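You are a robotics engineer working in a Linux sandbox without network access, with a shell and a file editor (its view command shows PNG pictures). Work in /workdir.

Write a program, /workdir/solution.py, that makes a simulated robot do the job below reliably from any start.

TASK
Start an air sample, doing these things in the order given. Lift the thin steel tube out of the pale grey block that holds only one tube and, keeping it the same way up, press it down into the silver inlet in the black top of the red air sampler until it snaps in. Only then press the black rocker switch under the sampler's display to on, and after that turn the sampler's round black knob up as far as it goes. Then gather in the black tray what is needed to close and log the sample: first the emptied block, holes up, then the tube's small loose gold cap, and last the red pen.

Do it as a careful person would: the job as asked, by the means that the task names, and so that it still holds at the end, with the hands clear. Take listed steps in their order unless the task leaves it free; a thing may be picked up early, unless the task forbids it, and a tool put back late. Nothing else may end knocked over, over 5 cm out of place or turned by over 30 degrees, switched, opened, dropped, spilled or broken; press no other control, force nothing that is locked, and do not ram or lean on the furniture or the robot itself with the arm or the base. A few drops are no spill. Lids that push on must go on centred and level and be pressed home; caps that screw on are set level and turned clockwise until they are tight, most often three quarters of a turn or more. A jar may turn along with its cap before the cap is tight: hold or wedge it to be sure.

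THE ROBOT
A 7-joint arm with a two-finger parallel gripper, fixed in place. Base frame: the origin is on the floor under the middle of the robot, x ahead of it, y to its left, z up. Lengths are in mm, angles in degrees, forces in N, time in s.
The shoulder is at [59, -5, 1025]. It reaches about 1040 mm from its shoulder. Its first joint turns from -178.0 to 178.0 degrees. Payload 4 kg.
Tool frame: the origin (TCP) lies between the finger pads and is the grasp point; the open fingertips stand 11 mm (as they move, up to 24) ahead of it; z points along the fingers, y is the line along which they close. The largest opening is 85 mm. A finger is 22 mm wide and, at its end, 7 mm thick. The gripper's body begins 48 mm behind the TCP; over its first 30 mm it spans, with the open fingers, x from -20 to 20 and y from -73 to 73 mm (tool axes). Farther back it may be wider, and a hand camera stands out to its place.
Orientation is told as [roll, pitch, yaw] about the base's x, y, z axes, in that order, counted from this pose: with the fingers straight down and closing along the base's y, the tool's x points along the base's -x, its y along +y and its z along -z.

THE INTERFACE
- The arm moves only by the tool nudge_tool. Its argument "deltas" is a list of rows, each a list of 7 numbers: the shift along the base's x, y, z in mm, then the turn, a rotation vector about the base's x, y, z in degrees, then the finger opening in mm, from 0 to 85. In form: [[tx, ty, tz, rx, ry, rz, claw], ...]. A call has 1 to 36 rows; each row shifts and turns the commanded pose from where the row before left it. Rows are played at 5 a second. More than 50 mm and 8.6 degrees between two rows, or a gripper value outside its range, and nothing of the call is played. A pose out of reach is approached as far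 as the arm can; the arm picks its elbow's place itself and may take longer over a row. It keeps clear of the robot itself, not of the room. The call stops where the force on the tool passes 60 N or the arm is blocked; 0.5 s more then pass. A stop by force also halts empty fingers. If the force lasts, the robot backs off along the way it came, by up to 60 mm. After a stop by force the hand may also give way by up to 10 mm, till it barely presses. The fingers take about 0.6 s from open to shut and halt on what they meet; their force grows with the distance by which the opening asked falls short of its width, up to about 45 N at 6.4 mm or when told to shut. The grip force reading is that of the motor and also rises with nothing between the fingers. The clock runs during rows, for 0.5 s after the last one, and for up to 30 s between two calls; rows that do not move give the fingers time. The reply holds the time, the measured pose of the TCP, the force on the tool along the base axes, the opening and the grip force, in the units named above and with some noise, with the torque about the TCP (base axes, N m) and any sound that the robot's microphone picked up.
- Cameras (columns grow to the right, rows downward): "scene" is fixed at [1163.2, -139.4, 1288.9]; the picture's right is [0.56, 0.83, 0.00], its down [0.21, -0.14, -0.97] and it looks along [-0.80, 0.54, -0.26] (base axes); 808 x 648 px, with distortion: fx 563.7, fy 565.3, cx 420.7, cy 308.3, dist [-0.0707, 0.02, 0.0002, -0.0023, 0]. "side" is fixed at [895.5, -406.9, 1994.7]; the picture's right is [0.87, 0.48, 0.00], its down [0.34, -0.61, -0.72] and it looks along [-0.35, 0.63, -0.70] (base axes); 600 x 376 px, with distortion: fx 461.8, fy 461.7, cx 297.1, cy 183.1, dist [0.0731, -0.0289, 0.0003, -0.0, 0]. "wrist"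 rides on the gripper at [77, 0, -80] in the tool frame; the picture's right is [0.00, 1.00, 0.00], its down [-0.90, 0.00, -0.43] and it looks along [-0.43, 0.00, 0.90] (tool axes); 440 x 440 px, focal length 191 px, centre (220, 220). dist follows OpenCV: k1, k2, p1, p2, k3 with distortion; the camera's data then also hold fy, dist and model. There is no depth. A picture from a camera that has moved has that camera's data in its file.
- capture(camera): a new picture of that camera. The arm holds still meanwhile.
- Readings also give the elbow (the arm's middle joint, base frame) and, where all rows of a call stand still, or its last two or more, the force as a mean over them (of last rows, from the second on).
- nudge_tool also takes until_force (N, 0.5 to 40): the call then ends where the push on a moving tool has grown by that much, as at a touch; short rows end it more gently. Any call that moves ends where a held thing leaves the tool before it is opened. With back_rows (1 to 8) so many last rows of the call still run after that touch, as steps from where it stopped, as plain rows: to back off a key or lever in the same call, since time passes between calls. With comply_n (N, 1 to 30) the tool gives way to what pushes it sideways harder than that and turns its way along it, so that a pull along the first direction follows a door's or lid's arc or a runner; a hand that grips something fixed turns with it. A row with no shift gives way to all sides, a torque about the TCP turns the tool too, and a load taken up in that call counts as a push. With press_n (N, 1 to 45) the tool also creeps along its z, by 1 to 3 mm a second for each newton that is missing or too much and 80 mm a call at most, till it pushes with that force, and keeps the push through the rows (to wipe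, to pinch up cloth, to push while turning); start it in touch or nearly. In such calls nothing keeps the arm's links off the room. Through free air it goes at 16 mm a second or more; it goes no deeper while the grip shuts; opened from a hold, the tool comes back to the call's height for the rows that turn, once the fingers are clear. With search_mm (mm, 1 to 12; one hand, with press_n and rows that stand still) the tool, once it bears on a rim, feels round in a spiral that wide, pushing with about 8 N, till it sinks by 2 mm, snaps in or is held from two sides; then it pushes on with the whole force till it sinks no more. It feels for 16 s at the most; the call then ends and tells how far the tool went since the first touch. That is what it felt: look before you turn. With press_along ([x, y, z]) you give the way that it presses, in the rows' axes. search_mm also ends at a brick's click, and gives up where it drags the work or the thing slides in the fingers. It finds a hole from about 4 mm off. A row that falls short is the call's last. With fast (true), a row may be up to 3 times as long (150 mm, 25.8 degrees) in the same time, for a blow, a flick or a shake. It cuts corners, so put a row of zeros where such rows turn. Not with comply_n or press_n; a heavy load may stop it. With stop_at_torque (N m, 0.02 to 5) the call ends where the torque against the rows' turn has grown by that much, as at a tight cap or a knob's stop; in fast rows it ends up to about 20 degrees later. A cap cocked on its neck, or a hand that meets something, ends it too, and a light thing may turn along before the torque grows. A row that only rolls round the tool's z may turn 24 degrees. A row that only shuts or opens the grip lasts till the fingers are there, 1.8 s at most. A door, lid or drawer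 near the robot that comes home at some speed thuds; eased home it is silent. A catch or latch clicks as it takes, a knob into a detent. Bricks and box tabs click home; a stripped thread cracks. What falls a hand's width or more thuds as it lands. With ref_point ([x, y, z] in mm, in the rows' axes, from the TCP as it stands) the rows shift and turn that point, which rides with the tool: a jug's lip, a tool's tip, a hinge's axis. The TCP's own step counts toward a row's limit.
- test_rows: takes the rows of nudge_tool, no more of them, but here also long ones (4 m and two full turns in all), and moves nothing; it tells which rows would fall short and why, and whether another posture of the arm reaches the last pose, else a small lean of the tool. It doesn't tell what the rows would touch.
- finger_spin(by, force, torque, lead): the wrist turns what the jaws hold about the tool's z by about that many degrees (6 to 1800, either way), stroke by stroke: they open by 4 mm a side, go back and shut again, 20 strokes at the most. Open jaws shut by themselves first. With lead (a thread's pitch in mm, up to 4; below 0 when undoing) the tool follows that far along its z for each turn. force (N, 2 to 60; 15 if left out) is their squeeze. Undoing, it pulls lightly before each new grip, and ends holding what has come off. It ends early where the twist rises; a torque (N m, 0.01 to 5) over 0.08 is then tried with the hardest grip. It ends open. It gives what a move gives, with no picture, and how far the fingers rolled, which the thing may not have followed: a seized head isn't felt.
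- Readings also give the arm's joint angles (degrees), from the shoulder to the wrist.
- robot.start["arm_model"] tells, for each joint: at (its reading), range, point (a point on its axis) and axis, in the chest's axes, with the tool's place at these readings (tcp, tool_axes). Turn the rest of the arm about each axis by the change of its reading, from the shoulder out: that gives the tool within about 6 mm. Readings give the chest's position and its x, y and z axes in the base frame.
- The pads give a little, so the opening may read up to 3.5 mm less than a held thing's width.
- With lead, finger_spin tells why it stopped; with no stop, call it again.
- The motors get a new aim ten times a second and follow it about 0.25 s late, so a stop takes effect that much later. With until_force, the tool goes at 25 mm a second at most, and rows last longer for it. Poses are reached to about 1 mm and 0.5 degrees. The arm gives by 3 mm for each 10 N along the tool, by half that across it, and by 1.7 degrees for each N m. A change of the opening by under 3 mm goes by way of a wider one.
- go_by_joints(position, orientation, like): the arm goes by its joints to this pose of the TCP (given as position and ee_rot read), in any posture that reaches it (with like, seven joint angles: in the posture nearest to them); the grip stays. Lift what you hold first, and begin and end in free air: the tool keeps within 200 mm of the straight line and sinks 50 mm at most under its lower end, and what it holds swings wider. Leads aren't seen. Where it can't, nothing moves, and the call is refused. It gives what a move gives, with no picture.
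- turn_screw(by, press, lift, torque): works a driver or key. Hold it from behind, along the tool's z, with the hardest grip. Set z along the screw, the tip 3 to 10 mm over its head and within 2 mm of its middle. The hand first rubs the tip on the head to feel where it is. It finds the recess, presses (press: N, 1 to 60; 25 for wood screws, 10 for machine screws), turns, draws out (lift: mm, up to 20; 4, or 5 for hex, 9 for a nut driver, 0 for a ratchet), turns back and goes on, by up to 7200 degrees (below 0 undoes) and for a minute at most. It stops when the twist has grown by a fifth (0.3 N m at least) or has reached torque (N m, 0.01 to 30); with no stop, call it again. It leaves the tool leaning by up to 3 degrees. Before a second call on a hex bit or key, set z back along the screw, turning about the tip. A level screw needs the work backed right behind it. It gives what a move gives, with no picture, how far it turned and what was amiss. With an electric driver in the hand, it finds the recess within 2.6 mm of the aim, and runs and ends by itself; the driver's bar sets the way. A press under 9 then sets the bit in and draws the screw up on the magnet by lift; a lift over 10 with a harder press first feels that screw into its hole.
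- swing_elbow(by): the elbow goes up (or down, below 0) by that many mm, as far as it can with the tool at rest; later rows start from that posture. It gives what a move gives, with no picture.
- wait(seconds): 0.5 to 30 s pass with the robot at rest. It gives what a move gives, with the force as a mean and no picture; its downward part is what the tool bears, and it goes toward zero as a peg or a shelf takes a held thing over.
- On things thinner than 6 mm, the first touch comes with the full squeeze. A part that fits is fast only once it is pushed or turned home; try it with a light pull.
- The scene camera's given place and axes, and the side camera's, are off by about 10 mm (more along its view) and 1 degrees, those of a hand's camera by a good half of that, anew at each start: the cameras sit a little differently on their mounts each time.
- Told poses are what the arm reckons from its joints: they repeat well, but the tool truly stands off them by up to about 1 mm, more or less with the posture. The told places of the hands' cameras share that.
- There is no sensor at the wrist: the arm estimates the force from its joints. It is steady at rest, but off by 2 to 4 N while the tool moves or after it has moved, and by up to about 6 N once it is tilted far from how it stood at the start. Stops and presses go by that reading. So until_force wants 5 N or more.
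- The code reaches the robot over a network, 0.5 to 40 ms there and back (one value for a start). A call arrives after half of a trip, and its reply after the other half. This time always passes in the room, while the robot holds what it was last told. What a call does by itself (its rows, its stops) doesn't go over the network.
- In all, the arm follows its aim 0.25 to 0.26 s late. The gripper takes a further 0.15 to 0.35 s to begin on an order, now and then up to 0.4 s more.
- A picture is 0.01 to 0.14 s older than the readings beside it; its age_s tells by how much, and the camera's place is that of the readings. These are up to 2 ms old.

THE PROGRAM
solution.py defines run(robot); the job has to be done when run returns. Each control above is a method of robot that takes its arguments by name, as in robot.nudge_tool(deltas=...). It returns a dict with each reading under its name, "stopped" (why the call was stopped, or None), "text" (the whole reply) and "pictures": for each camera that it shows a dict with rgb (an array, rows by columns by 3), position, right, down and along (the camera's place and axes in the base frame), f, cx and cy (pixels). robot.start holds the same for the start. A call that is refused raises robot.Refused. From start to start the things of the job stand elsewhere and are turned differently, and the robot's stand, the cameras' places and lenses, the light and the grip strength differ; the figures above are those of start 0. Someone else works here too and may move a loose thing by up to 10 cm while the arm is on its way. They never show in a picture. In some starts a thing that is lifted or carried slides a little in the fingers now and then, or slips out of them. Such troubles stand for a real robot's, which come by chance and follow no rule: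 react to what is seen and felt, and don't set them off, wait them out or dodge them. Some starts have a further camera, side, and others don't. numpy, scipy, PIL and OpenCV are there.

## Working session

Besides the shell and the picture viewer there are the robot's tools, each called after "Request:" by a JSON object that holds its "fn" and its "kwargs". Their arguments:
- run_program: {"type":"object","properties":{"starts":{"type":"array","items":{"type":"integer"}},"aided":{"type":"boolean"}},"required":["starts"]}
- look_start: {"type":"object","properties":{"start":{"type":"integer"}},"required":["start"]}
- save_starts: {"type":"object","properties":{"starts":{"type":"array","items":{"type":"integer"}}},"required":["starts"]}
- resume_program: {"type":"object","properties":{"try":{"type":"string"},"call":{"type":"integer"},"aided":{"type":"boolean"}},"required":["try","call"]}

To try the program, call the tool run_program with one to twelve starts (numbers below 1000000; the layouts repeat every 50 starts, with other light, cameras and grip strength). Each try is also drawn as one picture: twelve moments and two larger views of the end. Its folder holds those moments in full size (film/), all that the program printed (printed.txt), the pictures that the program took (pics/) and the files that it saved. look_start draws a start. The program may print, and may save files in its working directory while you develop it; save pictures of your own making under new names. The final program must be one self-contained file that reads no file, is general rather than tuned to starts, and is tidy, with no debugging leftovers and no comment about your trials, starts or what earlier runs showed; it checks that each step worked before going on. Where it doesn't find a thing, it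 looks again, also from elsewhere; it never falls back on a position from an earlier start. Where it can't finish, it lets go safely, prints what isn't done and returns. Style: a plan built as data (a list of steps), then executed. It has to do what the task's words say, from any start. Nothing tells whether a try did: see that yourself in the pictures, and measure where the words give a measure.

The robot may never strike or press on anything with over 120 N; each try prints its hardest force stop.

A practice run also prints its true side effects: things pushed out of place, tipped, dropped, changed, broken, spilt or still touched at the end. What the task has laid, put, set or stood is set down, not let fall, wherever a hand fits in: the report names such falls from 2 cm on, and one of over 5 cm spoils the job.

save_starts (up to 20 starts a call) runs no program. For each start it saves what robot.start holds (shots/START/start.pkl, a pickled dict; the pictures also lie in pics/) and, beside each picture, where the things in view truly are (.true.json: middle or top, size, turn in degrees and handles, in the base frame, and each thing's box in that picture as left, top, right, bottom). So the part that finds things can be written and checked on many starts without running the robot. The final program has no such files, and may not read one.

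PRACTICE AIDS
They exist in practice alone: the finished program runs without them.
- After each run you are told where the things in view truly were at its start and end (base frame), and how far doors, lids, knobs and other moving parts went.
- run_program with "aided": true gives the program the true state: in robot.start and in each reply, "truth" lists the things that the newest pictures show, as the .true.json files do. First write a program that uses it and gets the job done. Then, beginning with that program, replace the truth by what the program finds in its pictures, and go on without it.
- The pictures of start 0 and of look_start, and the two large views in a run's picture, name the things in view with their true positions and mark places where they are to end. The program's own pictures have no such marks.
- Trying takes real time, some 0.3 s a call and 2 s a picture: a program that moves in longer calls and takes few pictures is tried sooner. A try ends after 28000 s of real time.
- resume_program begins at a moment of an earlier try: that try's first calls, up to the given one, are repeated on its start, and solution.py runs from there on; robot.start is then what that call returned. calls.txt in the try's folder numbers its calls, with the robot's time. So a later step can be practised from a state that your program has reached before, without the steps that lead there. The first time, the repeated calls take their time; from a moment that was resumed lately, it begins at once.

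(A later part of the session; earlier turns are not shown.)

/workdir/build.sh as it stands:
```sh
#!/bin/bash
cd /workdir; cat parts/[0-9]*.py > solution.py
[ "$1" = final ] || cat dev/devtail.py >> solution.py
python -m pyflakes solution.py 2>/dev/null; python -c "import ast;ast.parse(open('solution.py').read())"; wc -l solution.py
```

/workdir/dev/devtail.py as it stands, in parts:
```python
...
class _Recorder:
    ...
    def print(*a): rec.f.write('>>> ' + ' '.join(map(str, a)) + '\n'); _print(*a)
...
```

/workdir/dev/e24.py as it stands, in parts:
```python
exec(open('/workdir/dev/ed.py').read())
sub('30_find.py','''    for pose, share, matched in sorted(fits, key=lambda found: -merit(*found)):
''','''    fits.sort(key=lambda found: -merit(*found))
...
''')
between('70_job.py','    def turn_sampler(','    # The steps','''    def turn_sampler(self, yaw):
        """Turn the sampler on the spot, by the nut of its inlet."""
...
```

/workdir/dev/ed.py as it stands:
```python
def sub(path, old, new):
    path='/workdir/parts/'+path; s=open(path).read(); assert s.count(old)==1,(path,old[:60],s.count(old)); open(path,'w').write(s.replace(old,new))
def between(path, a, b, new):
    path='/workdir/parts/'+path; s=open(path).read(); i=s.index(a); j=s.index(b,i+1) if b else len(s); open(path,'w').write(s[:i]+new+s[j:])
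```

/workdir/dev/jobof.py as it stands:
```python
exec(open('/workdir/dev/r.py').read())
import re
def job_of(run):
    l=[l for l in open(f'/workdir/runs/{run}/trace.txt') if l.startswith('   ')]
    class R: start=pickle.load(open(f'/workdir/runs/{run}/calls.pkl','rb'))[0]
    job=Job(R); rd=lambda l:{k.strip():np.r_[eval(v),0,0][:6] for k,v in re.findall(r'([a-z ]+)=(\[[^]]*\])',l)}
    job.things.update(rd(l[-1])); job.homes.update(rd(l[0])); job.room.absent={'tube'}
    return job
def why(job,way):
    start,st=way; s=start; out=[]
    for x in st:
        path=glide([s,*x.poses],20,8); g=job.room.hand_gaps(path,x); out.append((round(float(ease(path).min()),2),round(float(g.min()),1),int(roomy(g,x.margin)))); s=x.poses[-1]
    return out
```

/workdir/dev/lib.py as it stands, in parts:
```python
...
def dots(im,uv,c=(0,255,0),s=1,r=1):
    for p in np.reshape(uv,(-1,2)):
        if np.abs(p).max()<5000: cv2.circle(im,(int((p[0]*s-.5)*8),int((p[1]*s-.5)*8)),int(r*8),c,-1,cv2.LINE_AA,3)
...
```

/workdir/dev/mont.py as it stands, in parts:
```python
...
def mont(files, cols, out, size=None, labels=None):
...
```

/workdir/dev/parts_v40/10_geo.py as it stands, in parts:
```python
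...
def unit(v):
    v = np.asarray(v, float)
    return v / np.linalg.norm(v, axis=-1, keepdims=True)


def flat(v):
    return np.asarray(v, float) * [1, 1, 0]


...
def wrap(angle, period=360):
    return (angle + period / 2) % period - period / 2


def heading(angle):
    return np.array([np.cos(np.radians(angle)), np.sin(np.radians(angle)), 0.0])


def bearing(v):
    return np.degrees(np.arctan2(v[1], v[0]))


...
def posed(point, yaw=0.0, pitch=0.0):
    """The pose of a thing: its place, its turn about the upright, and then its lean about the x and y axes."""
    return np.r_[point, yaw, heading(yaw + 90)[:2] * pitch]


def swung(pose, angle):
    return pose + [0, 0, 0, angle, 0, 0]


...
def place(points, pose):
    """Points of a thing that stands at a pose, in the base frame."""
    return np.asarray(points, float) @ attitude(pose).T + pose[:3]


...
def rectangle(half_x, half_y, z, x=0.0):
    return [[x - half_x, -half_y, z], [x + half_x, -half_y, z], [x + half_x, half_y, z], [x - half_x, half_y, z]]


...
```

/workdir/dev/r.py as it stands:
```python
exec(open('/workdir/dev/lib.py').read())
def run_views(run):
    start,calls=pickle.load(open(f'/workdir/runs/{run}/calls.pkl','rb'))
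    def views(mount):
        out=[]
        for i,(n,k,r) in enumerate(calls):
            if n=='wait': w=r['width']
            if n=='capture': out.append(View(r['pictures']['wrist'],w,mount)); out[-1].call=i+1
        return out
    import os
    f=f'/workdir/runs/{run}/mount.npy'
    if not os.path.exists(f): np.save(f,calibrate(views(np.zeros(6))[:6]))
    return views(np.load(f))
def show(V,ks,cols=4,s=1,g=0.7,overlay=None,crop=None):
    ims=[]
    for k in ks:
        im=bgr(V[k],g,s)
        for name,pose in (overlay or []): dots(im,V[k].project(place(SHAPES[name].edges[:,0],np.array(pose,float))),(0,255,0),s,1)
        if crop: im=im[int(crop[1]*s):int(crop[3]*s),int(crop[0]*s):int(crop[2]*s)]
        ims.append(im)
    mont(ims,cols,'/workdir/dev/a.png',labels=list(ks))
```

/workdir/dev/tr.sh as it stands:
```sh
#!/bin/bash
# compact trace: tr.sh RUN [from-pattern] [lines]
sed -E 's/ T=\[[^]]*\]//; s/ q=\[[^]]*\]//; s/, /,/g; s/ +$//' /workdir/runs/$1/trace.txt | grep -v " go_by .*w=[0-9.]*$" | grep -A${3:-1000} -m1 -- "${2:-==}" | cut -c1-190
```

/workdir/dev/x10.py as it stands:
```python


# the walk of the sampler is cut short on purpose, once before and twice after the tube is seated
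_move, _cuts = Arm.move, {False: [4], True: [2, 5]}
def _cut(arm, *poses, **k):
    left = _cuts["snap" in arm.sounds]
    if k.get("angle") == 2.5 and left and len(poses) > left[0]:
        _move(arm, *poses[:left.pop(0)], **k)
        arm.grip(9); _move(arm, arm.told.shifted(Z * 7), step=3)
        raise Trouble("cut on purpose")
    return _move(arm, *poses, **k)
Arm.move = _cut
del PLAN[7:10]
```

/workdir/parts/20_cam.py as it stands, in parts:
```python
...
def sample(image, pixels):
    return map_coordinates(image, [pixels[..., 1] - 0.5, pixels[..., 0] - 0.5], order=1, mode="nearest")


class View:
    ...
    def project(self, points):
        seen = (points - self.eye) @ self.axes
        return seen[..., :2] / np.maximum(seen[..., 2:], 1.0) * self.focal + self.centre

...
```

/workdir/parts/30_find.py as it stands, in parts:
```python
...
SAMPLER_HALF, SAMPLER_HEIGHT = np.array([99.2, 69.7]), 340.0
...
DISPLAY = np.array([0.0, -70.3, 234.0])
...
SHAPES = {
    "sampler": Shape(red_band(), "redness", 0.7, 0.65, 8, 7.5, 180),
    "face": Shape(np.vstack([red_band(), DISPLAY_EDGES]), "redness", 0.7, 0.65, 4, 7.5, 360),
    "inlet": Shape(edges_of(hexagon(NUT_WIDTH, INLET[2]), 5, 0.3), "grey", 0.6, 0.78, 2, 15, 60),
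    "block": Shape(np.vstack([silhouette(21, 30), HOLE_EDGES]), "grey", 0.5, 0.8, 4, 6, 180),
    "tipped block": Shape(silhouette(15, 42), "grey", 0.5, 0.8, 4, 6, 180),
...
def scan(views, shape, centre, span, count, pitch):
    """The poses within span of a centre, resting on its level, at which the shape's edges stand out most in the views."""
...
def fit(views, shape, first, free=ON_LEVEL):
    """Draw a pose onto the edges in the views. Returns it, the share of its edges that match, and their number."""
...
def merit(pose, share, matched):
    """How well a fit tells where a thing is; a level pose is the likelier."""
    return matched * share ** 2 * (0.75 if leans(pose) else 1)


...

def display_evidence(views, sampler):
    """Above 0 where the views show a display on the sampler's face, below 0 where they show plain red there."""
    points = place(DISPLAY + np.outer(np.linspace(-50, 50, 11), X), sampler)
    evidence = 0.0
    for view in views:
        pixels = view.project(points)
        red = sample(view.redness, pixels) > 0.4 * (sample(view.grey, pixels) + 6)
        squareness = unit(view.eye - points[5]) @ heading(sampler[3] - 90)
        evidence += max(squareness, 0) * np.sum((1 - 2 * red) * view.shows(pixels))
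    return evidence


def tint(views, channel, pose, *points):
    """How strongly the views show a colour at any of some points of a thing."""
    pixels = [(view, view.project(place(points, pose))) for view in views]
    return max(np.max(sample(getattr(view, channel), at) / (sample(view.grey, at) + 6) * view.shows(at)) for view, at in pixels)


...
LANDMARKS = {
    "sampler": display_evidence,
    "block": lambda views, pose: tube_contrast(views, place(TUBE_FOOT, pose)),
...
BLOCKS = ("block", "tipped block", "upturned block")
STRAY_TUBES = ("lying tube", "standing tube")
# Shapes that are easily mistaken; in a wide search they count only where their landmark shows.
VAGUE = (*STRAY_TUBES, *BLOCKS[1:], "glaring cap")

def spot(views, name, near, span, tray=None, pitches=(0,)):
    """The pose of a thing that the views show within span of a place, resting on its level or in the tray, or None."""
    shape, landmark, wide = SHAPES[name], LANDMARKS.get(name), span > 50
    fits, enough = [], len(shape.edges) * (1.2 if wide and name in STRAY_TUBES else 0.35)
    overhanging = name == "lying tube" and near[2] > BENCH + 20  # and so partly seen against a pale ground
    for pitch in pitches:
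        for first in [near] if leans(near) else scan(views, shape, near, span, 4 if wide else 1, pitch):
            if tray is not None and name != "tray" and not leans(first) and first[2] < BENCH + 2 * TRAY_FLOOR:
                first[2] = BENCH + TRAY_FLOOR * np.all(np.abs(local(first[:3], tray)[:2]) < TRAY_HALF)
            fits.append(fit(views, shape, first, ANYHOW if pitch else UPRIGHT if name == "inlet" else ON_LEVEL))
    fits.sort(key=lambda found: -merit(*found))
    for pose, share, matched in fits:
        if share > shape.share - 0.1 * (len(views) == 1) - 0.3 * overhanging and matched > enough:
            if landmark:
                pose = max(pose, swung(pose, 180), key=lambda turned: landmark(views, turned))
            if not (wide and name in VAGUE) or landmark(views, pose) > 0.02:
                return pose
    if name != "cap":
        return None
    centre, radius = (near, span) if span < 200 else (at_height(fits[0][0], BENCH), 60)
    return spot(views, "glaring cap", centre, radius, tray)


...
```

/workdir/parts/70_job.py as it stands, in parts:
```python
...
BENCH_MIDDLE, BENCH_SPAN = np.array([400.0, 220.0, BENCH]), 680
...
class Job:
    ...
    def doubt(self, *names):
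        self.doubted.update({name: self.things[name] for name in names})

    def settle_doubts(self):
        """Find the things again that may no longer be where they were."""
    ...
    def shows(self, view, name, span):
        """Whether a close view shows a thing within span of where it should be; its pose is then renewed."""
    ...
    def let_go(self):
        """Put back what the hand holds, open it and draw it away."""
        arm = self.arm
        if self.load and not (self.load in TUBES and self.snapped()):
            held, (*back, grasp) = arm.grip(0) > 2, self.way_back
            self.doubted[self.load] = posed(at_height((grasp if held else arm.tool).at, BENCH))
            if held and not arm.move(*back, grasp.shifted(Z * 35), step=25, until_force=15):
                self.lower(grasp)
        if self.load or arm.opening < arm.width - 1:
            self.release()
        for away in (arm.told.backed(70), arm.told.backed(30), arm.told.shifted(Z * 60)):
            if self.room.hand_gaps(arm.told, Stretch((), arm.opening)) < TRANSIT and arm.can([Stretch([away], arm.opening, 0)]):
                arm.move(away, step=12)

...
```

```bash
cd /workdir; dev/tr.sh 046_start14 "== turn the sampler back" 100 | cut -c1-150 | grep -v "^  *0\. "
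```

```text
== turn the sampler back as it stood
190 nudge 14 t=340.7 p=[404.6,228.8,1176.8] F=[0.0,0.4,-3.4] w=48.4
192 picture 25
194 nudge 4 t=343.2 p=[318.3,262.4,1262.0] F=[1.0,0.4,-1.5] w=48.4
196 picture 26
207 nudge 2 t=368.8 p=[319.2,494.8,1296.6] F=[0.5,0.1,-0.2] w=36.4
-- nut_way (np.float64(59.56735804650225),300,55,array([406.78102634,492.52706865,852.        ,124.30716241,
208 nudge 21 t=373.6 p=[393.3,500.7,1225.1] F=[1.2,0.3,-1.1] w=36.4
209 nudge 12 t=376.5 p=[392.7,500.6,1209.9] F=[1.8,1.0,1.9] w=36.1
210 nudge 1 t=377.4 p=[392.7,500.5,1210.3] F=[0.5,-0.7,-1.2] w=36.4
211 nudge 2 t=379.4 p=[392.9,501.9,1210.9] F=[1.3,2.0,-1.0] w=15.7
212 nudge 6 t=381.1 p=[402.3,506.2,1214.1] F=[-4.1,-2.9,-2.8] w=15.7
213 nudge 2 t=382.0 p=[402.2,506.3,1214.1] F=[-4.2,-2.7,-2.8] w=15.7
214 nudge 3 t=383.2 p=[403.5,506.8,1214.5] F=[-2.3,-1.6,-10.3] w=15.7
215 nudge 2 t=385.4 p=[401.4,507.2,1213.6] F=[0.0,-0.2,-1.6] w=36.4
216 nudge 13 t=388.6 p=[333.5,500.4,1305.1] F=[1.9,-0.6,-0.8] w=36.4
>>> turn the sampler back as it stood: cut on purpose
226 picture 27
228 nudge 4 t=407.8 p=[329.0,269.5,1263.5] F=[0.7,-0.1,-1.9] w=36.4
230 picture 28
232 nudge 4 t=410.5 p=[406.6,229.3,1178.6] F=[-1.0,-0.4,-1.9] w=36.4
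234 picture 29
236 nudge 4 t=413.0 p=[319.7,262.6,1263.6] F=[0.2,-0.5,-0.4] w=36.4
238 picture 30
247 nudge 2 t=431.9 p=[320.1,493.1,1296.6] F=[1.2,0.2,-0.8] w=36.4
-- nut_way (np.float64(59.17028302102261),300,55,array([406.78102634,492.52706865,852.        ,124.30716241,
248 nudge 21 t=436.6 p=[393.8,499.2,1224.3] F=[0.4,-0.6,-1.7] w=36.4
249 nudge 12 t=439.6 p=[393.4,499.2,1210.1] F=[1.2,0.6,1.3] w=36.4
250 nudge 1 t=440.3 p=[393.4,499.2,1210.6] F=[1.2,-0.8,-0.8] w=36.4
251 nudge 2 t=441.8 p=[393.0,501.3,1211.9] F=[2.5,4.1,0.5] w=15.7
252 nudge 22 t=446.7 p=[401.2,475.3,1214.6] F=[0.4,6.7,-0.4] w=15.7
253 nudge 2 t=447.7 p=[401.2,475.4,1214.5] F=[1.1,7.0,-0.5] w=15.7
254 nudge 3 t=448.8 p=[402.1,474.0,1215.1] F=[1.0,4.6,-9.2] w=15.7
255 nudge 2 t=451.3 p=[400.4,477.0,1214.5] F=[1.1,1.1,-1.5] w=36.4
256 nudge 13 t=454.4 p=[330.5,451.1,1302.9] F=[0.9,0.0,-0.8] w=36.4
>>> turn the sampler back as it stood: cut on purpose
265 picture 31
267 nudge 4 t=474.8 p=[319.6,239.6,1263.8] F=[0.1,0.6,-0.2] w=36.4
269 picture 32
271 nudge 4 t=477.5 p=[391.5,188.3,1179.2] F=[0.4,-1.5,-2.1] w=36.4
273 picture 33
275 nudge 4 t=480.0 p=[305.8,224.4,1264.0] F=[0.4,-0.6,-1.4] w=36.4
277 picture 34
288 nudge 2 t=504.6 p=[423.2,386.5,1306.4] F=[-1.8,-0.5,-1.5] w=36.4
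-- nut_way (np.float64(-40.415399633403126),300,48,array([406.78102634,492.52706865,852.        ,124.30716241,
289 nudge 21 t=509.3 p=[406.5,452.0,1226.5] F=[-0.9,-1.5,-0.9] w=36.4
290 nudge 12 t=512.2 p=[406.4,452.2,1211.6] F=[-1.5,-0.4,1.5] w=36.4
291 nudge 1 t=513.0 p=[406.3,452.2,1212.3] F=[-0.4,0.0,-0.3] w=36.4
292 nudge 2 t=514.3 p=[406.2,452.2,1212.5] F=[-1.2,-0.1,0.3] w=9.2
293 nudge 2 t=516.0 p=[406.2,452.2,1212.5] F=[-0.4,0.5,-0.3] w=36.1
294 nudge 13 t=519.1 p=[422.5,386.8,1303.1] F=[-0.5,0.5,-2.0] w=36.1
>>> turn the sampler back as it stood: the fingers halted at 9 mm,not at 16
296 nudge 7 t=521.1 p=[394.8,186.5,1179.6] F=[1.4,-0.7,-1.6] w=36.1
298 picture 35
300 nudge 4 t=524.3 p=[311.0,224.2,1264.1] F=[0.0,0.0,-1.2] w=36.1
302 picture 36
304 nudge 4 t=527.0 p=[390.6,189.0,1179.5] F=[-2.2,-0.7,-1.2] w=36.1
306 picture 37
308 nudge 4 t=529.4 p=[304.8,225.6,1264.2] F=[-1.0,-0.7,-1.1] w=36.1
310 picture 38
318 nudge 2 t=547.3 p=[421.0,387.5,1306.4] F=[-1.1,-0.1,0.7] w=36.1
-- nut_way (np.float64(-40.45852265827841),300,48,array([406.78102634,492.52706865,852.        ,124.30716241,
319 nudge 21 t=552.2 p=[403.9,452.5,1226.4] F=[-0.7,-0.2,0.1] w=36.1
320 nudge 12 t=555.1 p=[404.3,452.4,1211.7] F=[-0.8,0.1,1.5] w=36.1
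321 nudge 1 t=555.9 p=[404.2,452.5,1212.6] F=[-1.6,-1.2,-1.4] w=36.1
322 nudge 2 t=557.2 p=[404.3,452.5,1212.7] F=[-2.2,0.1,-1.0] w=8.4
323 nudge 2 t=558.7 p=[404.2,452.5,1212.7] F=[-1.8,0.2,-1.1] w=36.4
324 nudge 13 t=561.8 p=[420.9,387.3,1303.5] F=[-0.6,0.0,-0.5] w=36.4
>>> turn the sampler back as it stood: the fingers halted at 8 mm,not at 16
326 nudge 7 t=563.8 p=[393.6,187.6,1179.7] F=[0.1,0.0,-0.5] w=36.4
328 picture 39
330 nudge 4 t=567.0 p=[309.3,224.7,1265.1] F=[0.5,-1.1,-0.3] w=36.4
332 picture 40
334 nudge 4 t=570.4 p=[398.0,186.0,1179.7] F=[-0.6,-0.1,-1.2] w=36.4
336 picture 41
338 nudge 4 t=573.6 p=[314.0,223.1,1265.0] F=[0.3,0.3,-1.9] w=36.4
340 picture 42
343 nudge 2 t=580.5 p=[413.4,412.4,1283.1] F=[-1.0,-1.7,-0.8] w=36.4
-- nut_way (np.float64(-40.206249214796344),300,48,array([406.78102634,492.52706865,852.        ,124.30716241,
344 nudge 14 t=583.8 p=[403.0,451.8,1225.7] F=[-1.6,-1.0,0.0] w=36.1
345 nudge 12 t=586.8 p=[403.8,451.5,1211.6] F=[-1.2,-0.6,3.7] w=36.1
346 nudge 1 t=587.5 p=[403.8,451.3,1211.6] F=[-1.4,-0.3,0.5] w=36.4
347 nudge 2 t=588.8 p=[403.6,451.1,1212.4] F=[-2.3,0.9,1.3] w=8.7
348 nudge 2 t=591.1 p=[403.0,452.7,1211.9] F=[0.1,-0.4,-0.6] w=35.6
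349 nudge 9 t=593.4 p=[413.7,412.3,1278.9] F=[-0.1,-0.1,-2.2] w=35.6
>>> turn the sampler back as it stood: the fingers halted at 9 mm,not at 16
351 nudge 8 t=595.6 p=[394.4,187.2,1178.5] F=[-1.4,0.9,-1.5] w=35.6
353 picture 43
355 nudge 4 t=598.0 p=[308.8,224.8,1264.0] F=[0.0,-0.1,-1.6] w=35.6
357 picture 44
359 nudge 4 t=600.7 p=[394.7,187.1,1177.9] F=[-0.5,-1.2,-1.8] w=35.6
361 picture 45
363 nudge 4 t=603.3 p=[308.8,224.2,1262.9] F=[-0.3,-1.1,-2.6] w=35.6
365 picture 46
368 nudge 2 t=609.9 p=[419.0,387.5,1307.0] F=[-1.2,-1.0,-1.4] w=35.6
-- nut_way (np.float64(-40.06125829502429),300,48,array([406.78102634,492.52706865,852.        ,124.30716241,
```

```bash
cd /workdir && ./build.sh && cat > dev/t40.py <<'EOF'
exec(open('/workdir/dev/jobof.py').read())
V=run_views('046_start14')
true=posed([407.5,487,852.],75)
sh=SHAPES['sampler']
for ks in ([31,32],[33,34],[35,36],[37,38]):
    vs=[V[k] for k in ks]
    print(ks,'spot',np.round(spot(vs,'sampler',true,160)[:4]),'true',[np.round(x,2) for x in fit(vs,sh,true)])
    for f in scan(vs,sh,true,160,4,0):
        p,s,m=fit(vs,sh,f); print('   ',np.round(f[:4]),np.round(p[:4]),round(s,2),m)
show(V,[31,32,33,34],cols=4,overlay=[('sampler',spot([V[33],V[34]],'sampler',true,160))])
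EOF
python dev/t40.py
```

```text
1765 solution.py
[31, 32] spot [399. 460. 852. 165.] true [array([408.32, 487.88, 852.  ,  75.29,   0.  ,   0.  ]), np.float64(0.79), np.int64(38)]
    [400. 463. 852. 165.] [399. 460. 852. 165.] 0.85 34
    [472. 423. 852. 150.] [474. 441. 852. 167.] 0.4 16
    [328. 495. 852.  98.] [327. 495. 852.  97.] 0.14 4
    [512. 351. 852. 112.] [510. 349. 852. 114.] 0.15 7
[33, 34] spot [399. 460. 852. 164.] true [array([407.83, 488.15, 852.  ,  74.43,   0.  ,   0.  ]), np.float64(1.0), np.int64(28)]
    [400. 463. 852. 165.] [399. 460. 852. 164.] 0.85 34
    [472. 471. 852.  68.] [472. 473. 852.  78.] 0.25 12
    [328. 471. 852.   0.] [330. 481. 852. -18.] 0.3 16
    [504. 343. 852. 105.] [504. 344. 852. 108.] 0.15 7
[35, 36] spot [399. 460. 852. 164.] true [array([407.75, 487.98, 852.  ,  74.64,   0.  ,   0.  ]), np.float64(0.9), np.int64(28)]
    [400. 463. 852. 165.] [399. 460. 852. 164.] 0.8 32
    [472. 471. 852.  68.] [472. 473. 852.  79.] 0.25 12
    [328. 471. 852.   0.] [330. 480. 852. -17.] 0.3 16
    [504. 343. 852. 105.] [503. 342. 852. 109.] 0.15 7
[37, 38] spot [399. 460. 852. 165.] true [array([407.87, 488.26, 852.  ,  74.76,   0.  ,   0.  ]), np.float64(1.0), np.int64(28)]
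    [400. 463. 852. 165.] [399. 460. 852. 165.] 0.8 32
    [472. 471. 852.  68.] [472. 474. 852.  79.] 0.25 12
    [328. 471. 852.   0.] [330. 480. 852. -16.] 0.3 16
    [504. 343. 852. 105.] [503. 342. 852. 109.] 0.15 7
```

View /workdir/dev/a.png

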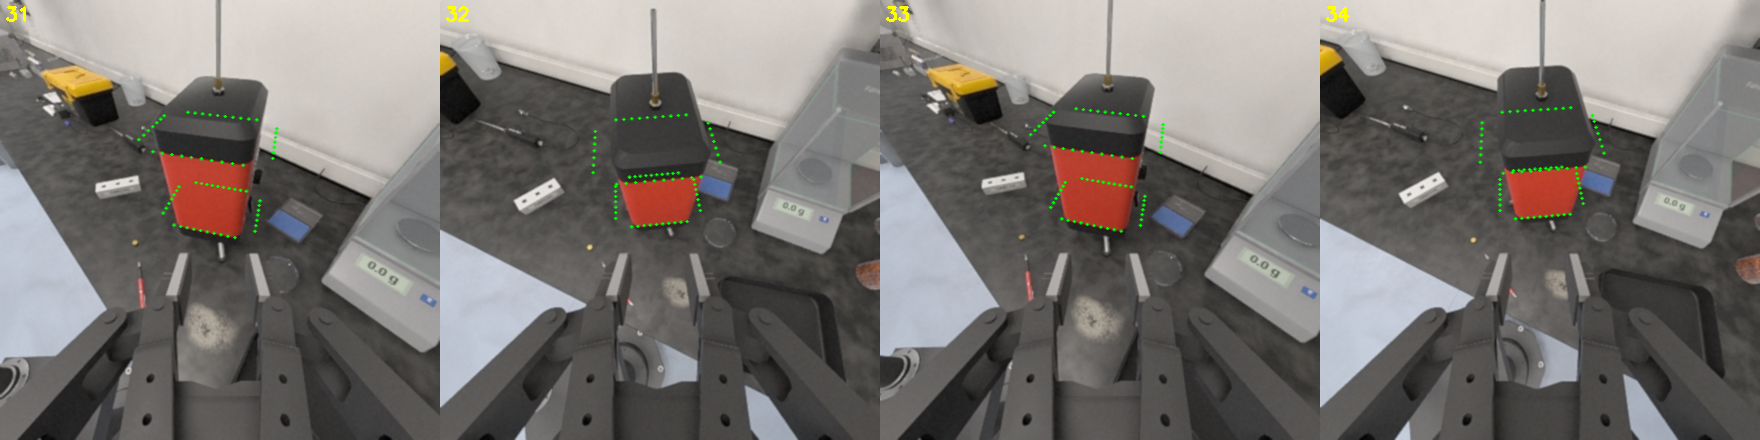

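```bash
cd /workdir && cat > dev/e25.py <<'EOF'
exec(open('/workdir/dev/ed.py').read())
between('30_find.py','def display_evidence(','def tint(','''def shows_red(view, pixels):
    return sample(view.redness, pixels) > 0.4 * (sample(view.grey, pixels) + 6)


def display_evidence(views, sampler):
    """Above 0 where the views show a display on the sampler's face, below 0 where they show plain red there."""
    points = place(DISPLAY + np.outer(np.linspace(-50, 50, 11), X), sampler)
    evidence = 0.0
    for view in views:
        pixels = view.project(points)
        squareness = unit(view.eye - points[5]) @ heading(sampler[3] - 90)
        evidence += max(squareness, 0) * np.sum((1 - 2 * shows_red(view, pixels)) * view.shows(pixels))
    return evidence


def width_evidence(views, sampler):
    """How often the red in the views ends, to the left and to the right, where the sampler's case does."""
    corners, evidence = place(rectangle(*SAMPLER_HALF - 24, 150), sampler), 0
    for view, side in itertools.product(views, (90, -90)):
        aside = heading(bearing(sampler[:3] - view.eye) + side)
        corner = corners[np.argmax(unit(flat(corners - view.eye)) @ aside)]
        pixels = view.project(corner + np.outer([10, 38], aside))
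        evidence += view.shows(pixels).all() * shows_red(view, pixels) @ [1, -1]
    return evidence


def end_on(views, sampler):
    """The sampler's pose if what seems to be a long side of it is its end."""
    depth = heading(sampler[3] + 90)
    return swung(sampler, 90) + posed(depth * np.sign(depth @ (sampler[:3] - views[0].eye)) * (SAMPLER_HALF @ [1, -1]))


''')
sub('30_find.py','''    fits.sort(key=lambda found: -merit(*found))
''','''    fits.sort(key=lambda found: -merit(*found))
    if name == "sampler":
        fits[0] = max(fits[0], fit(views, shape, end_on(views, fits[0][0])), key=lambda found: width_evidence(views, found[0]))
''')
sub('70_job.py','''        arm = self.arm
        self.doubt("sampler")
        for _ in range(6):
            self.settle_doubts()
            sampler = self.things["sampler"]
''','''        arm = self.arm
        for _ in range(6):
            self.doubt("sampler")
            self.settle_doubts()
            sampler = self.things["sampler"]
''')
EOF
python dev/e25.py && ./build.sh && cat > dev/t41.py <<'EOF'
exec(open('/workdir/dev/jobof.py').read())
import glob,sys
sh=SHAPES['sampler']
def test(tag,vs,near,span):
    fits=sorted([fit(vs,sh,f) for f in scan(vs,sh,near,span,4,0)],key=lambda f:-merit(*f))
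    a=fits[0]; b=fit(vs,sh,end_on(vs,a[0])); ea,eb=width_evidence(vs,a[0]),width_evidence(vs,b[0])
    return f"{len(vs)}:{ea}/{eb}"+(f"!!{np.round(a[0][:4])}s{a[1]:.2f}->{np.round(b[0][:4])}s{b[1]:.2f}" if eb>ea else '')
runs=sorted(d.split('/')[-1] for d in glob.glob('/workdir/runs/04[0456]_*'))
for run in runs[int(sys.argv[1])::2]:
    try: V=run_views(run); job=job_of(run)
    except Exception as e: print(run,'skip',repr(e)[:50]); continue
    home=job.homes['sampler']; out=[test('s',V[:6],posed(BENCH_MIDDLE),BENCH_SPAN)]
    look=[k for k,v in enumerate(V) if k>5 and 250<np.linalg.norm(v.tcp-home[:3]-Z*200)<350 and unit(home[:3]+Z*200-v.tcp)@v.tool_axes[:,2]>0.985]
    for k in look[:14]:
        if k+1 in look: out.append(test('l',[V[k],V[k+1]],home,160))
    print(run,' '.join(out),flush=True)
EOF
(timeout 560 python dev/t41.py 0 > /tmp/a0.txt 2>&1 & timeout 560 python dev/t41.py 1 > /tmp/a1.txt 2>&1; wait); cat /tmp/a0.txt /tmp/a1.txt | cut -c1-330
```

```text
1787 solution.py
040_start174 6:5/5
040_start176 6:6/4
040_start178 6:5/0
040_start180 6:8/1
040_start182 6:7/2
040_start184 6:8/-4
044_start137 6:6/0
044_start139 6:8/2 2:4/0 2:1/4!![746. 219. 852. 102.]s0.46->[780. 205. 852. 179.]s0.37 2:4/0 2:4/0 2:2/1 2:4/0
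044_start187 6:7/-1
044_start189 6:8/2 2:4/2 2:4/2 2:4/0 2:4/1 2:2/2 2:4/2
044_start201 6:8/4 2:4/0 2:3/1 2:4/0 2:3/0 2:3/1 2:4/2
044_start203 6:8/-1 2:4/2 2:1/1 2:4/1 2:4/1 2:3/1 2:4/2
045_start138 6:8/1 2:4/1 2:2/0 2:3/3 2:3/3 2:3/2 2:4/1
045_start205 6:8/1 2:4/1 2:2/2 2:3/1 2:3/1 2:0/1!![441. 654. 852.  15.]s0.65->[436. 683. 852. 104.]s0.47 2:4/1
045_start207 6:8/2
045_start209 6:7/1
045_start211 6:8/-5
045_start213 6:7/3
046_start14 6:9/4 2:4/0 2:2/1 2:4/1 2:4/1 2:4/1 2:2/1 2:4/2 2:4/3 2:4/3 2:4/3 2:4/3 2:4/2 2:2/0
046_start38 6:8/1 2:4/1 2:2/0 2:4/1 2:4/1 2:4/1 2:3/0 2:3/3 2:3/3 2:3/1 2:3/2 2:3/1 2:3/2 2:3/1
040_start175 6:7/-1 2:4/1 2:3/3 2:4/1 2:4/1 2:4/1 2:4/1
040_start177 6:7/2
040_start179 6:8/4 2:4/2 2:3/1 2:3/3 2:3/3 2:3/1 2:4/2
040_start181 6:8/2 2:4/2 2:1/3!![423. 667. 852.  82.]s0.46->[451. 654. 852. 171.]s0.26 2:4/0 2:1/0 2:4/1 2:4/1 2:3/1 2:4/0 2:4/1 2:4/2
040_start183 6:8/0 2:4/1 2:2/1 2:3/2 2:3/2 2:2/3!![387. 575. 852. 169.]s0.44->[390. 605. 852. 259.]s0.40 2:4/1
040_start185 6:5/0
044_start138 6:8/1 2:4/1 2:2/0 2:3/3 2:3/3 2:2/1 2:4/1
044_start186 6:8/4
044_start188 6:8/1 2:4/1 2:1/2!![717. 197. 852.  91.]s0.54->[747. 198. 852. 180.]s0.27 2:3/2 2:3/2 2:0/0 2:4/1
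044_start200 6:8/-4
044_start202 6:8/4
044_start204 6:7/1 2:4/1 2:1/1 2:3/2 2:3/2 2:1/0 2:4/1
045_start203 6:8/-1 2:4/1 2:1/1 2:4/1 2:4/1 2:1/3!![436. 586. 852. 171.]s0.50->[454. 613. 852. 260.]s0.35 2:4/2 2:3/0 2:4/1
045_start206 6:7/2
045_start208 6:5/0
045_start210 6:7/3 2:2/0 2:4/2 2:3/1 2:3/1 2:4/1
045_start212 6:6/6
045_start214 6:7/3 2:4/1 2:3/2 2:4/3 2:2/1 2:3/2 2:3/2 2:2/1 2:4/1
046_start3 6:8/-1 2:2/2 2:4/2 2:4/2 2:4/2 2:3/2 2:4/0 2:4/0 2:4/0 2:4/0 2:4/0 2:4/0 2:3/1 2:4/1
```

```bash
cd /workdir && cat > dev/t42.py <<'EOF'
exec(open('/workdir/dev/jobof.py').read())
V=run_views('046_start14')
true=posed([407.8,488,852.],74.6); false=posed([399,460,852.],164.5)
for ks in ([31,32],[33,34],[35,36],[37,38]):
    vs=[V[k] for k in ks]
    print(ks,width_evidence(vs,true),width_evidence(vs,false),np.round(spot(vs,'sampler',true,160)[:4]))
ims=[]
for k in (33,34):
  for pose in (true,false):
    view=V[k]; im=bgr(view,0.7,2)
    corners=place(rectangle(*SAMPLER_HALF - 24, 150), pose)
    for side in (90,-90):
        aside = heading(bearing(pose[:3] - view.eye) + side)
        corner = corners[np.argmax(unit(flat(corners - view.eye)) @ aside)]
        dots(im,view.project(corner + np.outer([10, 38], aside)),(0,255,0),2,2)
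    ims.append(im[180:520,280:620])
mont(ims,4,'/workdir/dev/a.png')
EOF
python dev/t42.py
```

```text
[31, 32] 4 0 [408. 488. 852. 255.]
[33, 34] 4 0 [407. 489. 852. 254.]
[35, 36] 4 0 [409. 488. 852. 435.]
[37, 38] 4 0 [406. 489. 852. 255.]
```

View /workdir/dev/a.png

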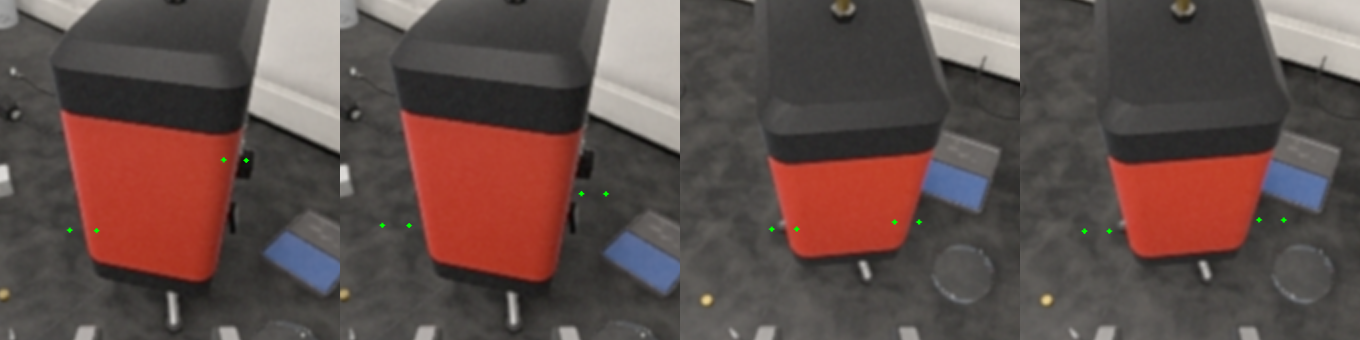

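```bash
cd /workdir && cat > dev/e26.py <<'EOF'
exec(open('/workdir/dev/ed.py').read())
between('30_find.py','def display_evidence(','def width_evidence(','''def display_evidence(views, sampler):
    """Above 0 where the views show a display on the sampler's face or plain red on its back, below 0 where the reverse."""
    evidence = 0.0
    for view, (pose, sign) in itertools.product(views, [(sampler, 1), (swung(sampler, 180), -1)]):
        points = place(DISPLAY + np.outer(np.linspace(-50, 50, 11), X), pose)
        pixels, squareness = view.project(points), unit(view.eye - points[5]) @ heading(pose[3] - 90)
        evidence += sign * max(squareness - 0.15, 0) * np.mean((1 - 2 * shows_red(view, pixels)) * view.shows(pixels))
    return evidence


''')
sub('30_find.py','''VAGUE = (*STRAY_TUBES, *BLOCKS[1:], "glaring cap")''','''VAGUE = ("sampler", *STRAY_TUBES, *BLOCKS[1:], "glaring cap")''')
sub('30_find.py','''        fits[0] = max(fits[0], fit(views, shape, end_on(views, fits[0][0])), key=lambda found: width_evidence(views, found[0]))
''','''        rivals = [fits[0], fit(views, shape, end_on(views, fits[0][0]))]
        fits.insert(0, max(rivals, key=lambda found: width_evidence(views, found[0])))
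''')
EOF
python dev/e26.py && ./build.sh && cat > dev/t41.py <<'EOF'
exec(open('/workdir/dev/jobof.py').read())
import glob,sys
sh=SHAPES['sampler']
def test(vs,near,span):
    p=spot(vs,'sampler',near,span)
    return '-' if p is None else f"{wrap(p[3]):.0f}({display_evidence(vs,p):.2f})"
runs=sorted(d.split('/')[-1] for d in glob.glob('/workdir/runs/04[0456]_*'))
for run in runs[int(sys.argv[1])::2]:
    try: V=run_views(run); job=job_of(run)
    except Exception as e: print(run,'skip',repr(e)[:50]); continue
    home=job.homes['sampler']; out=[f'{wrap(home[3]):.0f}:',test(V[:6],posed(BENCH_MIDDLE),BENCH_SPAN),'|']
    look=[k for k,v in enumerate(V) if k>5 and 250<np.linalg.norm(v.tcp-home[:3]-Z*200)<350 and unit(home[:3]+Z*200-v.tcp)@v.tool_axes[:,2]>0.985]
    for k in look[:20:2]:
        if k+1 in look: out.append(test([V[k],V[k+1]],home,160))
    print(run[1:3]+run[9:],' '.join(out),flush=True)
EOF
(timeout 560 python dev/t41.py 0 > /tmp/a0.txt 2>&1 & timeout 560 python dev/t41.py 1 > /tmp/a1.txt 2>&1; wait); cat /tmp/a0.txt /tmp/a1.txt | cut -c1-230; python dev/t42.py 2>&1 | tail -4
```

```text
1787 solution.py
40174 47: 47(0.58) |
40176 -132: -132(0.26) |
40178 18: 18(0.12) |
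40180 27: 27(0.42) |
40182 -166: -166(0.03) |
40184 -78: -78(1.91) |
44137 -76: -76(1.35) |
44139 166: 166(0.54) | 166(0.50) -168(0.33) -168(0.33) 166(0.50)
44187 -76: -76(1.33) |
44189 166: 166(0.54) | 166(0.50) -168(0.34) -169(0.33) 166(0.50)
44201 -161: -161(0.88) | -161(0.55) -123(0.31) -123(0.30) -153(0.48)
44203 155: 155(1.90) | 155(0.82) -131(0.32) -131(0.32) 171(0.72)
45138 63: 63(1.44) | 63(0.63) 1(0.33) 1(0.33) 63(0.63)
45205 -169: -169(1.53) | -169(0.62) -106(0.35) -106(0.35) -166(0.61)
45207 -81: -81(1.23) |
45209 -81: -81(0.39) |
45211 -18: -18(2.57) |
45213 -155: -155(0.52) |
4614 124: 124(1.08) | 124(0.41) 115(0.23) 115(0.23) 65(0.03) 65(0.04) 65(0.05) 65(0.03) 164(0.90)
4638 64: 63(1.40) | 63(0.62) 54(0.59) 55(0.59) 4(0.32) 4(0.33) 4(0.30) 4(0.32) 13(0.35) 13(0.34) 63(0.62)
40175 93: 93(1.49) | 93(0.80) 19(0.33) 18(0.33) 91(0.77)
40177 2: 3(1.83) |
40179 115: 115(0.92) | 115(0.11) 52(0.28) 52(0.27) 114(0.09)
40181 172: 172(1.96) | 172(0.72) -159(0.57) -126(0.33) -126(0.33) -141(0.41) 172(0.73)
40183 79: 79(0.18) | 79(0.40) 53(0.33) 52(0.32) 79(0.40)
40185 64: - |
44138 64: 63(1.44) | 63(0.63) 1(0.33) 1(0.33) 64(0.63)
44186 16: 16(1.14) |
44188 63: 63(1.42) | 63(0.63) 1(0.35) 1(0.35) 63(0.63)
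44200 -22: -21(2.29) |
44202 20: 21(0.99) |
44204 156: 156(1.44) | 156(0.79) -142(0.33) -142(0.33) 157(0.78)
45203 155: 155(1.90) | 155(0.82) -130(0.31) -131(0.32) 171(0.72) 155(0.82)
45206 49: - |
45208 27: 27(0.93) |
45210 110: 110(0.32) | 109(0.61) -
45212 19: 19(0.62) |
45214 124: 124(1.09) | 124(0.40) - 62(0.10) 61(0.10) 123(0.31)
463 155: 155(1.94) | - 164(0.80) - -121(0.35) -121(0.32) - -129(0.34) - 172(0.71)
[31, 32] 4 0 [399. 460. 852. 164.]
[33, 34] 4 0 [399. 460. 852. 164.]
[35, 36] 4 0 [399. 460. 852. 164.]
[37, 38] 4 0 [399. 460. 852. 165.]
```

```bash
cd /workdir && cat > dev/e27.py <<'EOF'
exec(open('/workdir/dev/ed.py').read())
sub('30_find.py','''max(squareness - 0.15, 0)''','''max(squareness, 0)''')
sub('30_find.py','''VAGUE = ("sampler", *STRAY_TUBES''','''VAGUE = (*STRAY_TUBES''')
sub('30_find.py','''        rivals = [fits[0], fit(views, shape, end_on(views, fits[0][0]))]
        fits.insert(0, max(rivals, key=lambda found: width_evidence(views, found[0])))
''','''        rival = fit(views, shape, end_on(views, fits[0][0]))
        if width_evidence(views, rival[0]) > width_evidence(views, fits[0][0]) + 1:
            fits = [rival]
''')
EOF
python dev/e27.py && ./build.sh && cat > dev/t43.py <<'EOF'
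exec(open('/workdir/dev/jobof.py').read())
import glob,sys
runs=sorted(d.split('/')[-1] for d in glob.glob('/workdir/runs/0[34]*_*'))
runs=[r for r in runs if int(r.split('start')[1])%50 in (6,35,32,28,33,24,26,10)]
out=[]
for run in runs[int(sys.argv[1])::2]:
    try: V=run_views(run)[:6]; job=job_of(run)
    except Exception as e: continue
    home=job.homes['sampler']
    per=[]
    for view in V:
        e=display_evidence([view],home)
        if abs(e)>0.005: per.append(round(float(e),2))
    print(run[1:3]+'/'+run[9:], int(run[9:])%50, round(display_evidence(V,home),2), per, flush=True)
EOF
(timeout 560 python dev/t43.py 0 > /tmp/a0.txt 2>&1 & timeout 560 python dev/t43.py 1 > /tmp/a1.txt 2>&1; wait); cat /tmp/a0.txt /tmp/a1.txt | sort -k3 -n | head -24; cat /tmp/a0.txt /tmp/a1.txt | wc -l; python dev/t42.py 2>&1 | tail -4
```

```text
1788 solution.py
40/185 35 0.31 [0.12, 0.08, 0.1]
35/135 35 0.32 [0.12, 0.09, 0.11]
32/106 6 0.35 [0.15, 0.1, 0.11]
38/156 6 0.36 [0.16, 0.08, 0.12]
45/206 6 0.38 [0.17, 0.09, 0.13]
35/132 32 0.44 [0.18, 0.04, 0.16, 0.07]
40/182 32 0.44 [0.17, 0.05, 0.16, 0.06]
41/33 33 0.45 [0.19, 0.26]
43/33 33 0.45 [0.19, 0.26]
31/83 33 0.48 [0.2, 0.28]
40/183 33 0.48 [0.2, 0.28]
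41/28 28 0.48 [0.09, 0.14, 0.25]
31/78 28 0.49 [0.09, 0.15, 0.25]
35/128 28 0.49 [0.11, 0.13, 0.25]
35/133 33 0.49 [0.21, 0.29]
40/178 28 0.52 [0.11, 0.14, 0.27]
35/126 26 0.56 [0.3, 0.26]
36/26 26 0.56 [0.3, 0.27]
37/26 26 0.56 [0.3, 0.27]
40/176 26 0.56 [0.3, 0.26]
42/26 26 0.56 [0.3, 0.27]
43/26 26 0.56 [0.3, 0.27]
38/160 10 0.59 [0.04, 0.47, 0.08]
45/210 10 0.62 [0.05, 0.47, 0.1]
28
[31, 32] 4 0 [408. 488. 852. 255.]
[33, 34] 4 0 [407. 489. 852. 254.]
[35, 36] 4 0 [409. 488. 852. 435.]
[37, 38] 4 0 [406. 489. 852. 255.]
```

```bash
cd /workdir && cat > dev/e28.py <<'EOF'
exec(open('/workdir/dev/ed.py').read())
sub('30_find.py','''    "sampler": display_evidence,''','''    "sampler": lambda views, pose: display_evidence(views, pose) - 0.12,''')
sub('30_find.py','''VAGUE = (*STRAY_TUBES''','''VAGUE = ("sampler", *STRAY_TUBES''')
EOF
python dev/e28.py && ./build.sh && cat > dev/t42.py <<'EOF'
exec(open('/workdir/dev/jobof.py').read())
V=run_views('046_start14')
true=posed([407.8,488,852.],74.6)
for ks in ([31,32],[33,34],[35,36],[37,38],[32,33,34],[33,34,35]):
    vs=[V[k] for k in ks]
    print(ks,round(display_evidence(vs,true),2),spot(vs,'sampler',true,160))
EOF
python dev/t42.py; (timeout 500 python dev/t41.py 0 > /tmp/a0.txt 2>&1 & timeout 500 python dev/t41.py 1 > /tmp/a1.txt 2>&1; wait); cat /tmp/a0.txt /tmp/a1.txt | grep -E "\| .|- \|" | cut -c1-200
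```

```text
1788 solution.py
[31, 32] -0.0 None
[33, 34] -0.0 None
[35, 36] -0.0 None
[37, 38] -0.0 None
[32, 33, 34] -0.0 None
[33, 34, 35] -0.0 None
44139 166: 166(0.86) | 166(0.65) -168(0.63) -168(0.63) 166(0.65)
44189 166: 166(0.88) | 166(0.65) -168(0.64) -169(0.63) 166(0.65)
44201 -161: -161(1.47) | -161(0.70) -123(0.59) -123(0.58) -153(0.63)
44203 155: 155(2.50) | 155(1.12) -131(0.62) -131(0.62) 171(1.02)
45138 63: 63(2.04) | 63(0.82) 1(0.57) 1(0.60) 63(0.81)
45205 -169: -169(2.13) | -169(0.79) -106(0.49) -106(0.49) -166(0.76)
4614 124: 124(1.66) | 124(0.71) 115(0.53) 115(0.53) 65(0.18) 65(0.19) 65(0.20) 65(0.18) -
4638 64: 63(2.00) | 63(0.80) 54(0.74) 55(0.74) 4(0.60) 4(0.60) 4(0.55) 4(0.59) 13(0.65) 13(0.64) 63(0.80)
40175 93: 93(2.09) | 93(1.10) 19(0.63) 18(0.63) 91(1.07)
40179 115: 115(1.52) | 115(0.36) 52(0.51) 52(0.51) 114(0.31)
40181 172: 172(2.56) | 172(1.02) -159(0.72) -126(0.63) -126(0.63) -141(0.59) 172(1.03)
40183 79: 79(0.48) | 79(0.61) 53(0.63) 52(0.62) 79(0.61)
44138 64: 63(2.04) | 63(0.82) 1(0.57) 1(0.57) 64(0.82)
44188 63: 63(2.02) | 63(0.80) 1(0.49) 1(0.51) 63(0.80)
44204 156: 156(2.04) | 156(1.09) -142(0.62) -142(0.62) 157(1.08)
45203 155: 155(2.50) | 155(1.12) -130(0.61) -131(0.62) 171(1.02) 155(1.12)
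45210 110: 110(0.62) | 109(0.76) -
45214 124: 124(1.63) | 124(0.70) - 62(0.25) 61(0.25) 123(0.61)
463 155: 155(2.54) | - 164(1.10) - -121(0.65) -121(0.62) - -129(0.64) - 172(1.01)
```

```bash
cd /workdir && ./build.sh && cat dev/x10.py >> solution.py
```

```text
1788 solution.py
```

Request:
{"fn": "run_program", "kwargs": {"starts": [14,29], "aided": true}}

```text
start 14: the program ran to its end; ended at 583 s after 329 calls; force stops 0; side effects: none; picture: runs/047_start14/film.png
truly, at the start (base frame, mm): air sampler middle [394.0, 484.0, 1025.0], turned 124.0 degrees; sampler switch middle [498.0, 494.0, 1026.0], turned to -11.0 degrees (shut -11.0, open 11.0); flow knob middle [449.0, 570.0, 1026.0], turned to -0.0 degrees (shut 0.0, open 180.0); tube block middle [85.0, 663.0, 867.0], turned 17.0 degrees; black tray top [542.0, 99.0, 854.0], turned 147.0 degrees; tube cap middle [191.0, 445.0, 858.0], turned -45.0 degrees; pen middle [234.0, 329.0, 857.0], turned 108.0 degrees; black tray middle [542.0, 99.0, 877.0], turned 147.0 degrees
truly, at the end (base frame, mm): air sampler middle [385.0, 478.0, 1025.0], turned 124.0 degrees; sampler switch middle [489.0, 487.0, 1027.0], turned to 11.0 degrees (shut -11.0, open 11.0); flow knob middle [441.0, 564.0, 1026.0], turned to 180.0 degrees (shut 0.0, open 180.0); tube block middle [85.0, 663.0, 867.0], turned 17.0 degrees; black tray top [542.0, 99.0, 854.0], turned 147.0 degrees; tube cap middle [191.0, 445.0, 858.0], turned -45.0 degrees; pen middle [234.0, 329.0, 857.0], turned 108.0 degrees
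truly, parts that move: sampler switch turns from -11 (shut) to 11 (open) degrees: -11 at the start, -11 to 11 on the way, 11 at the end; flow knob turns from 0 (shut) to 180 (open) degrees: -0 at the start, -0 to 180 on the way, 180 at the end; lab balance tare button slides from 0 (shut) to 2 (open) mm: -0 at the start, -0 to -0 on the way, -0 at the end; lab balance side door slides from 0 (shut) to 108 (open) mm: 0 at the start, 0 to 0 on the way, 0 at the end
bring the sampler's controls within reach: cut on purpose
turn the sampler back as it stood: cut on purpose
turn the sampler back as it stood: cut on purpose
The job is done.

start 29: the program ran to its end; ended at 538 s after 299 calls; force stops 0; side effects: none; picture: runs/047_start29/film.png
truly, at the start (base frame, mm): air sampler middle [362.0, 568.0, 1025.0], turned 115.0 degrees; sampler switch middle [465.0, 561.0, 1026.0], turned to -11.0 degrees (shut -11.0, open 11.0); flow knob middle [430.0, 644.0, 1026.0], turned to -0.0 degrees (shut 0.0, open 180.0); tube block middle [75.0, 659.0, 867.0], turned -16.0 degrees; black tray top [537.0, 112.0, 854.0], turned -49.0 degrees; tube cap middle [191.0, 445.0, 858.0], turned -45.0 degrees; pen middle [417.0, 303.0, 857.0], turned -123.0 degrees; black tray middle [537.0, 112.0, 877.0], turned -49.0 degrees
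truly, at the end (base frame, mm): air sampler middle [365.0, 569.0, 1025.0], turned 114.0 degrees; sampler switch middle [469.0, 561.0, 1027.0], turned to 11.0 degrees (shut -11.0, open 11.0); flow knob middle [435.0, 644.0, 1026.0], turned to 180.0 degrees (shut 0.0, open 180.0); tube block middle [75.0, 659.0, 867.0], turned -16.0 degrees; black tray top [537.0, 112.0, 854.0], turned -49.0 degrees; tube cap middle [191.0, 445.0, 858.0], turned -45.0 degrees; pen middle [417.0, 303.0, 857.0], turned -123.0 degrees
truly, parts that move: sampler switch turns from -11 (shut) to 11 (open) degrees: -11 at the start, -11 to 11 on the way, 11 at the end; flow knob turns from 0 (shut) to 180 (open) degrees: -0 at the start, -0 to 180 on the way, 180 at the end; lab balance side door slides from 0 (shut) to 108 (open) mm: 0 at the start, 0 to 0 on the way, 0 at the end; lab balance tare button slides from 0 (shut) to 2 (open) mm: -0 at the start, -0 to -0 on the way, -0 at the end
bring the sampler's controls within reach: cut on purpose
turn the sampler back as it stood: cut on purpose
turn the sampler back as it stood: cut on purpose
The job is done.
```

```bash
cd /workdir && cp -r parts dev/parts_v47 && ./build.sh
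```

```text
1788 solution.py
```

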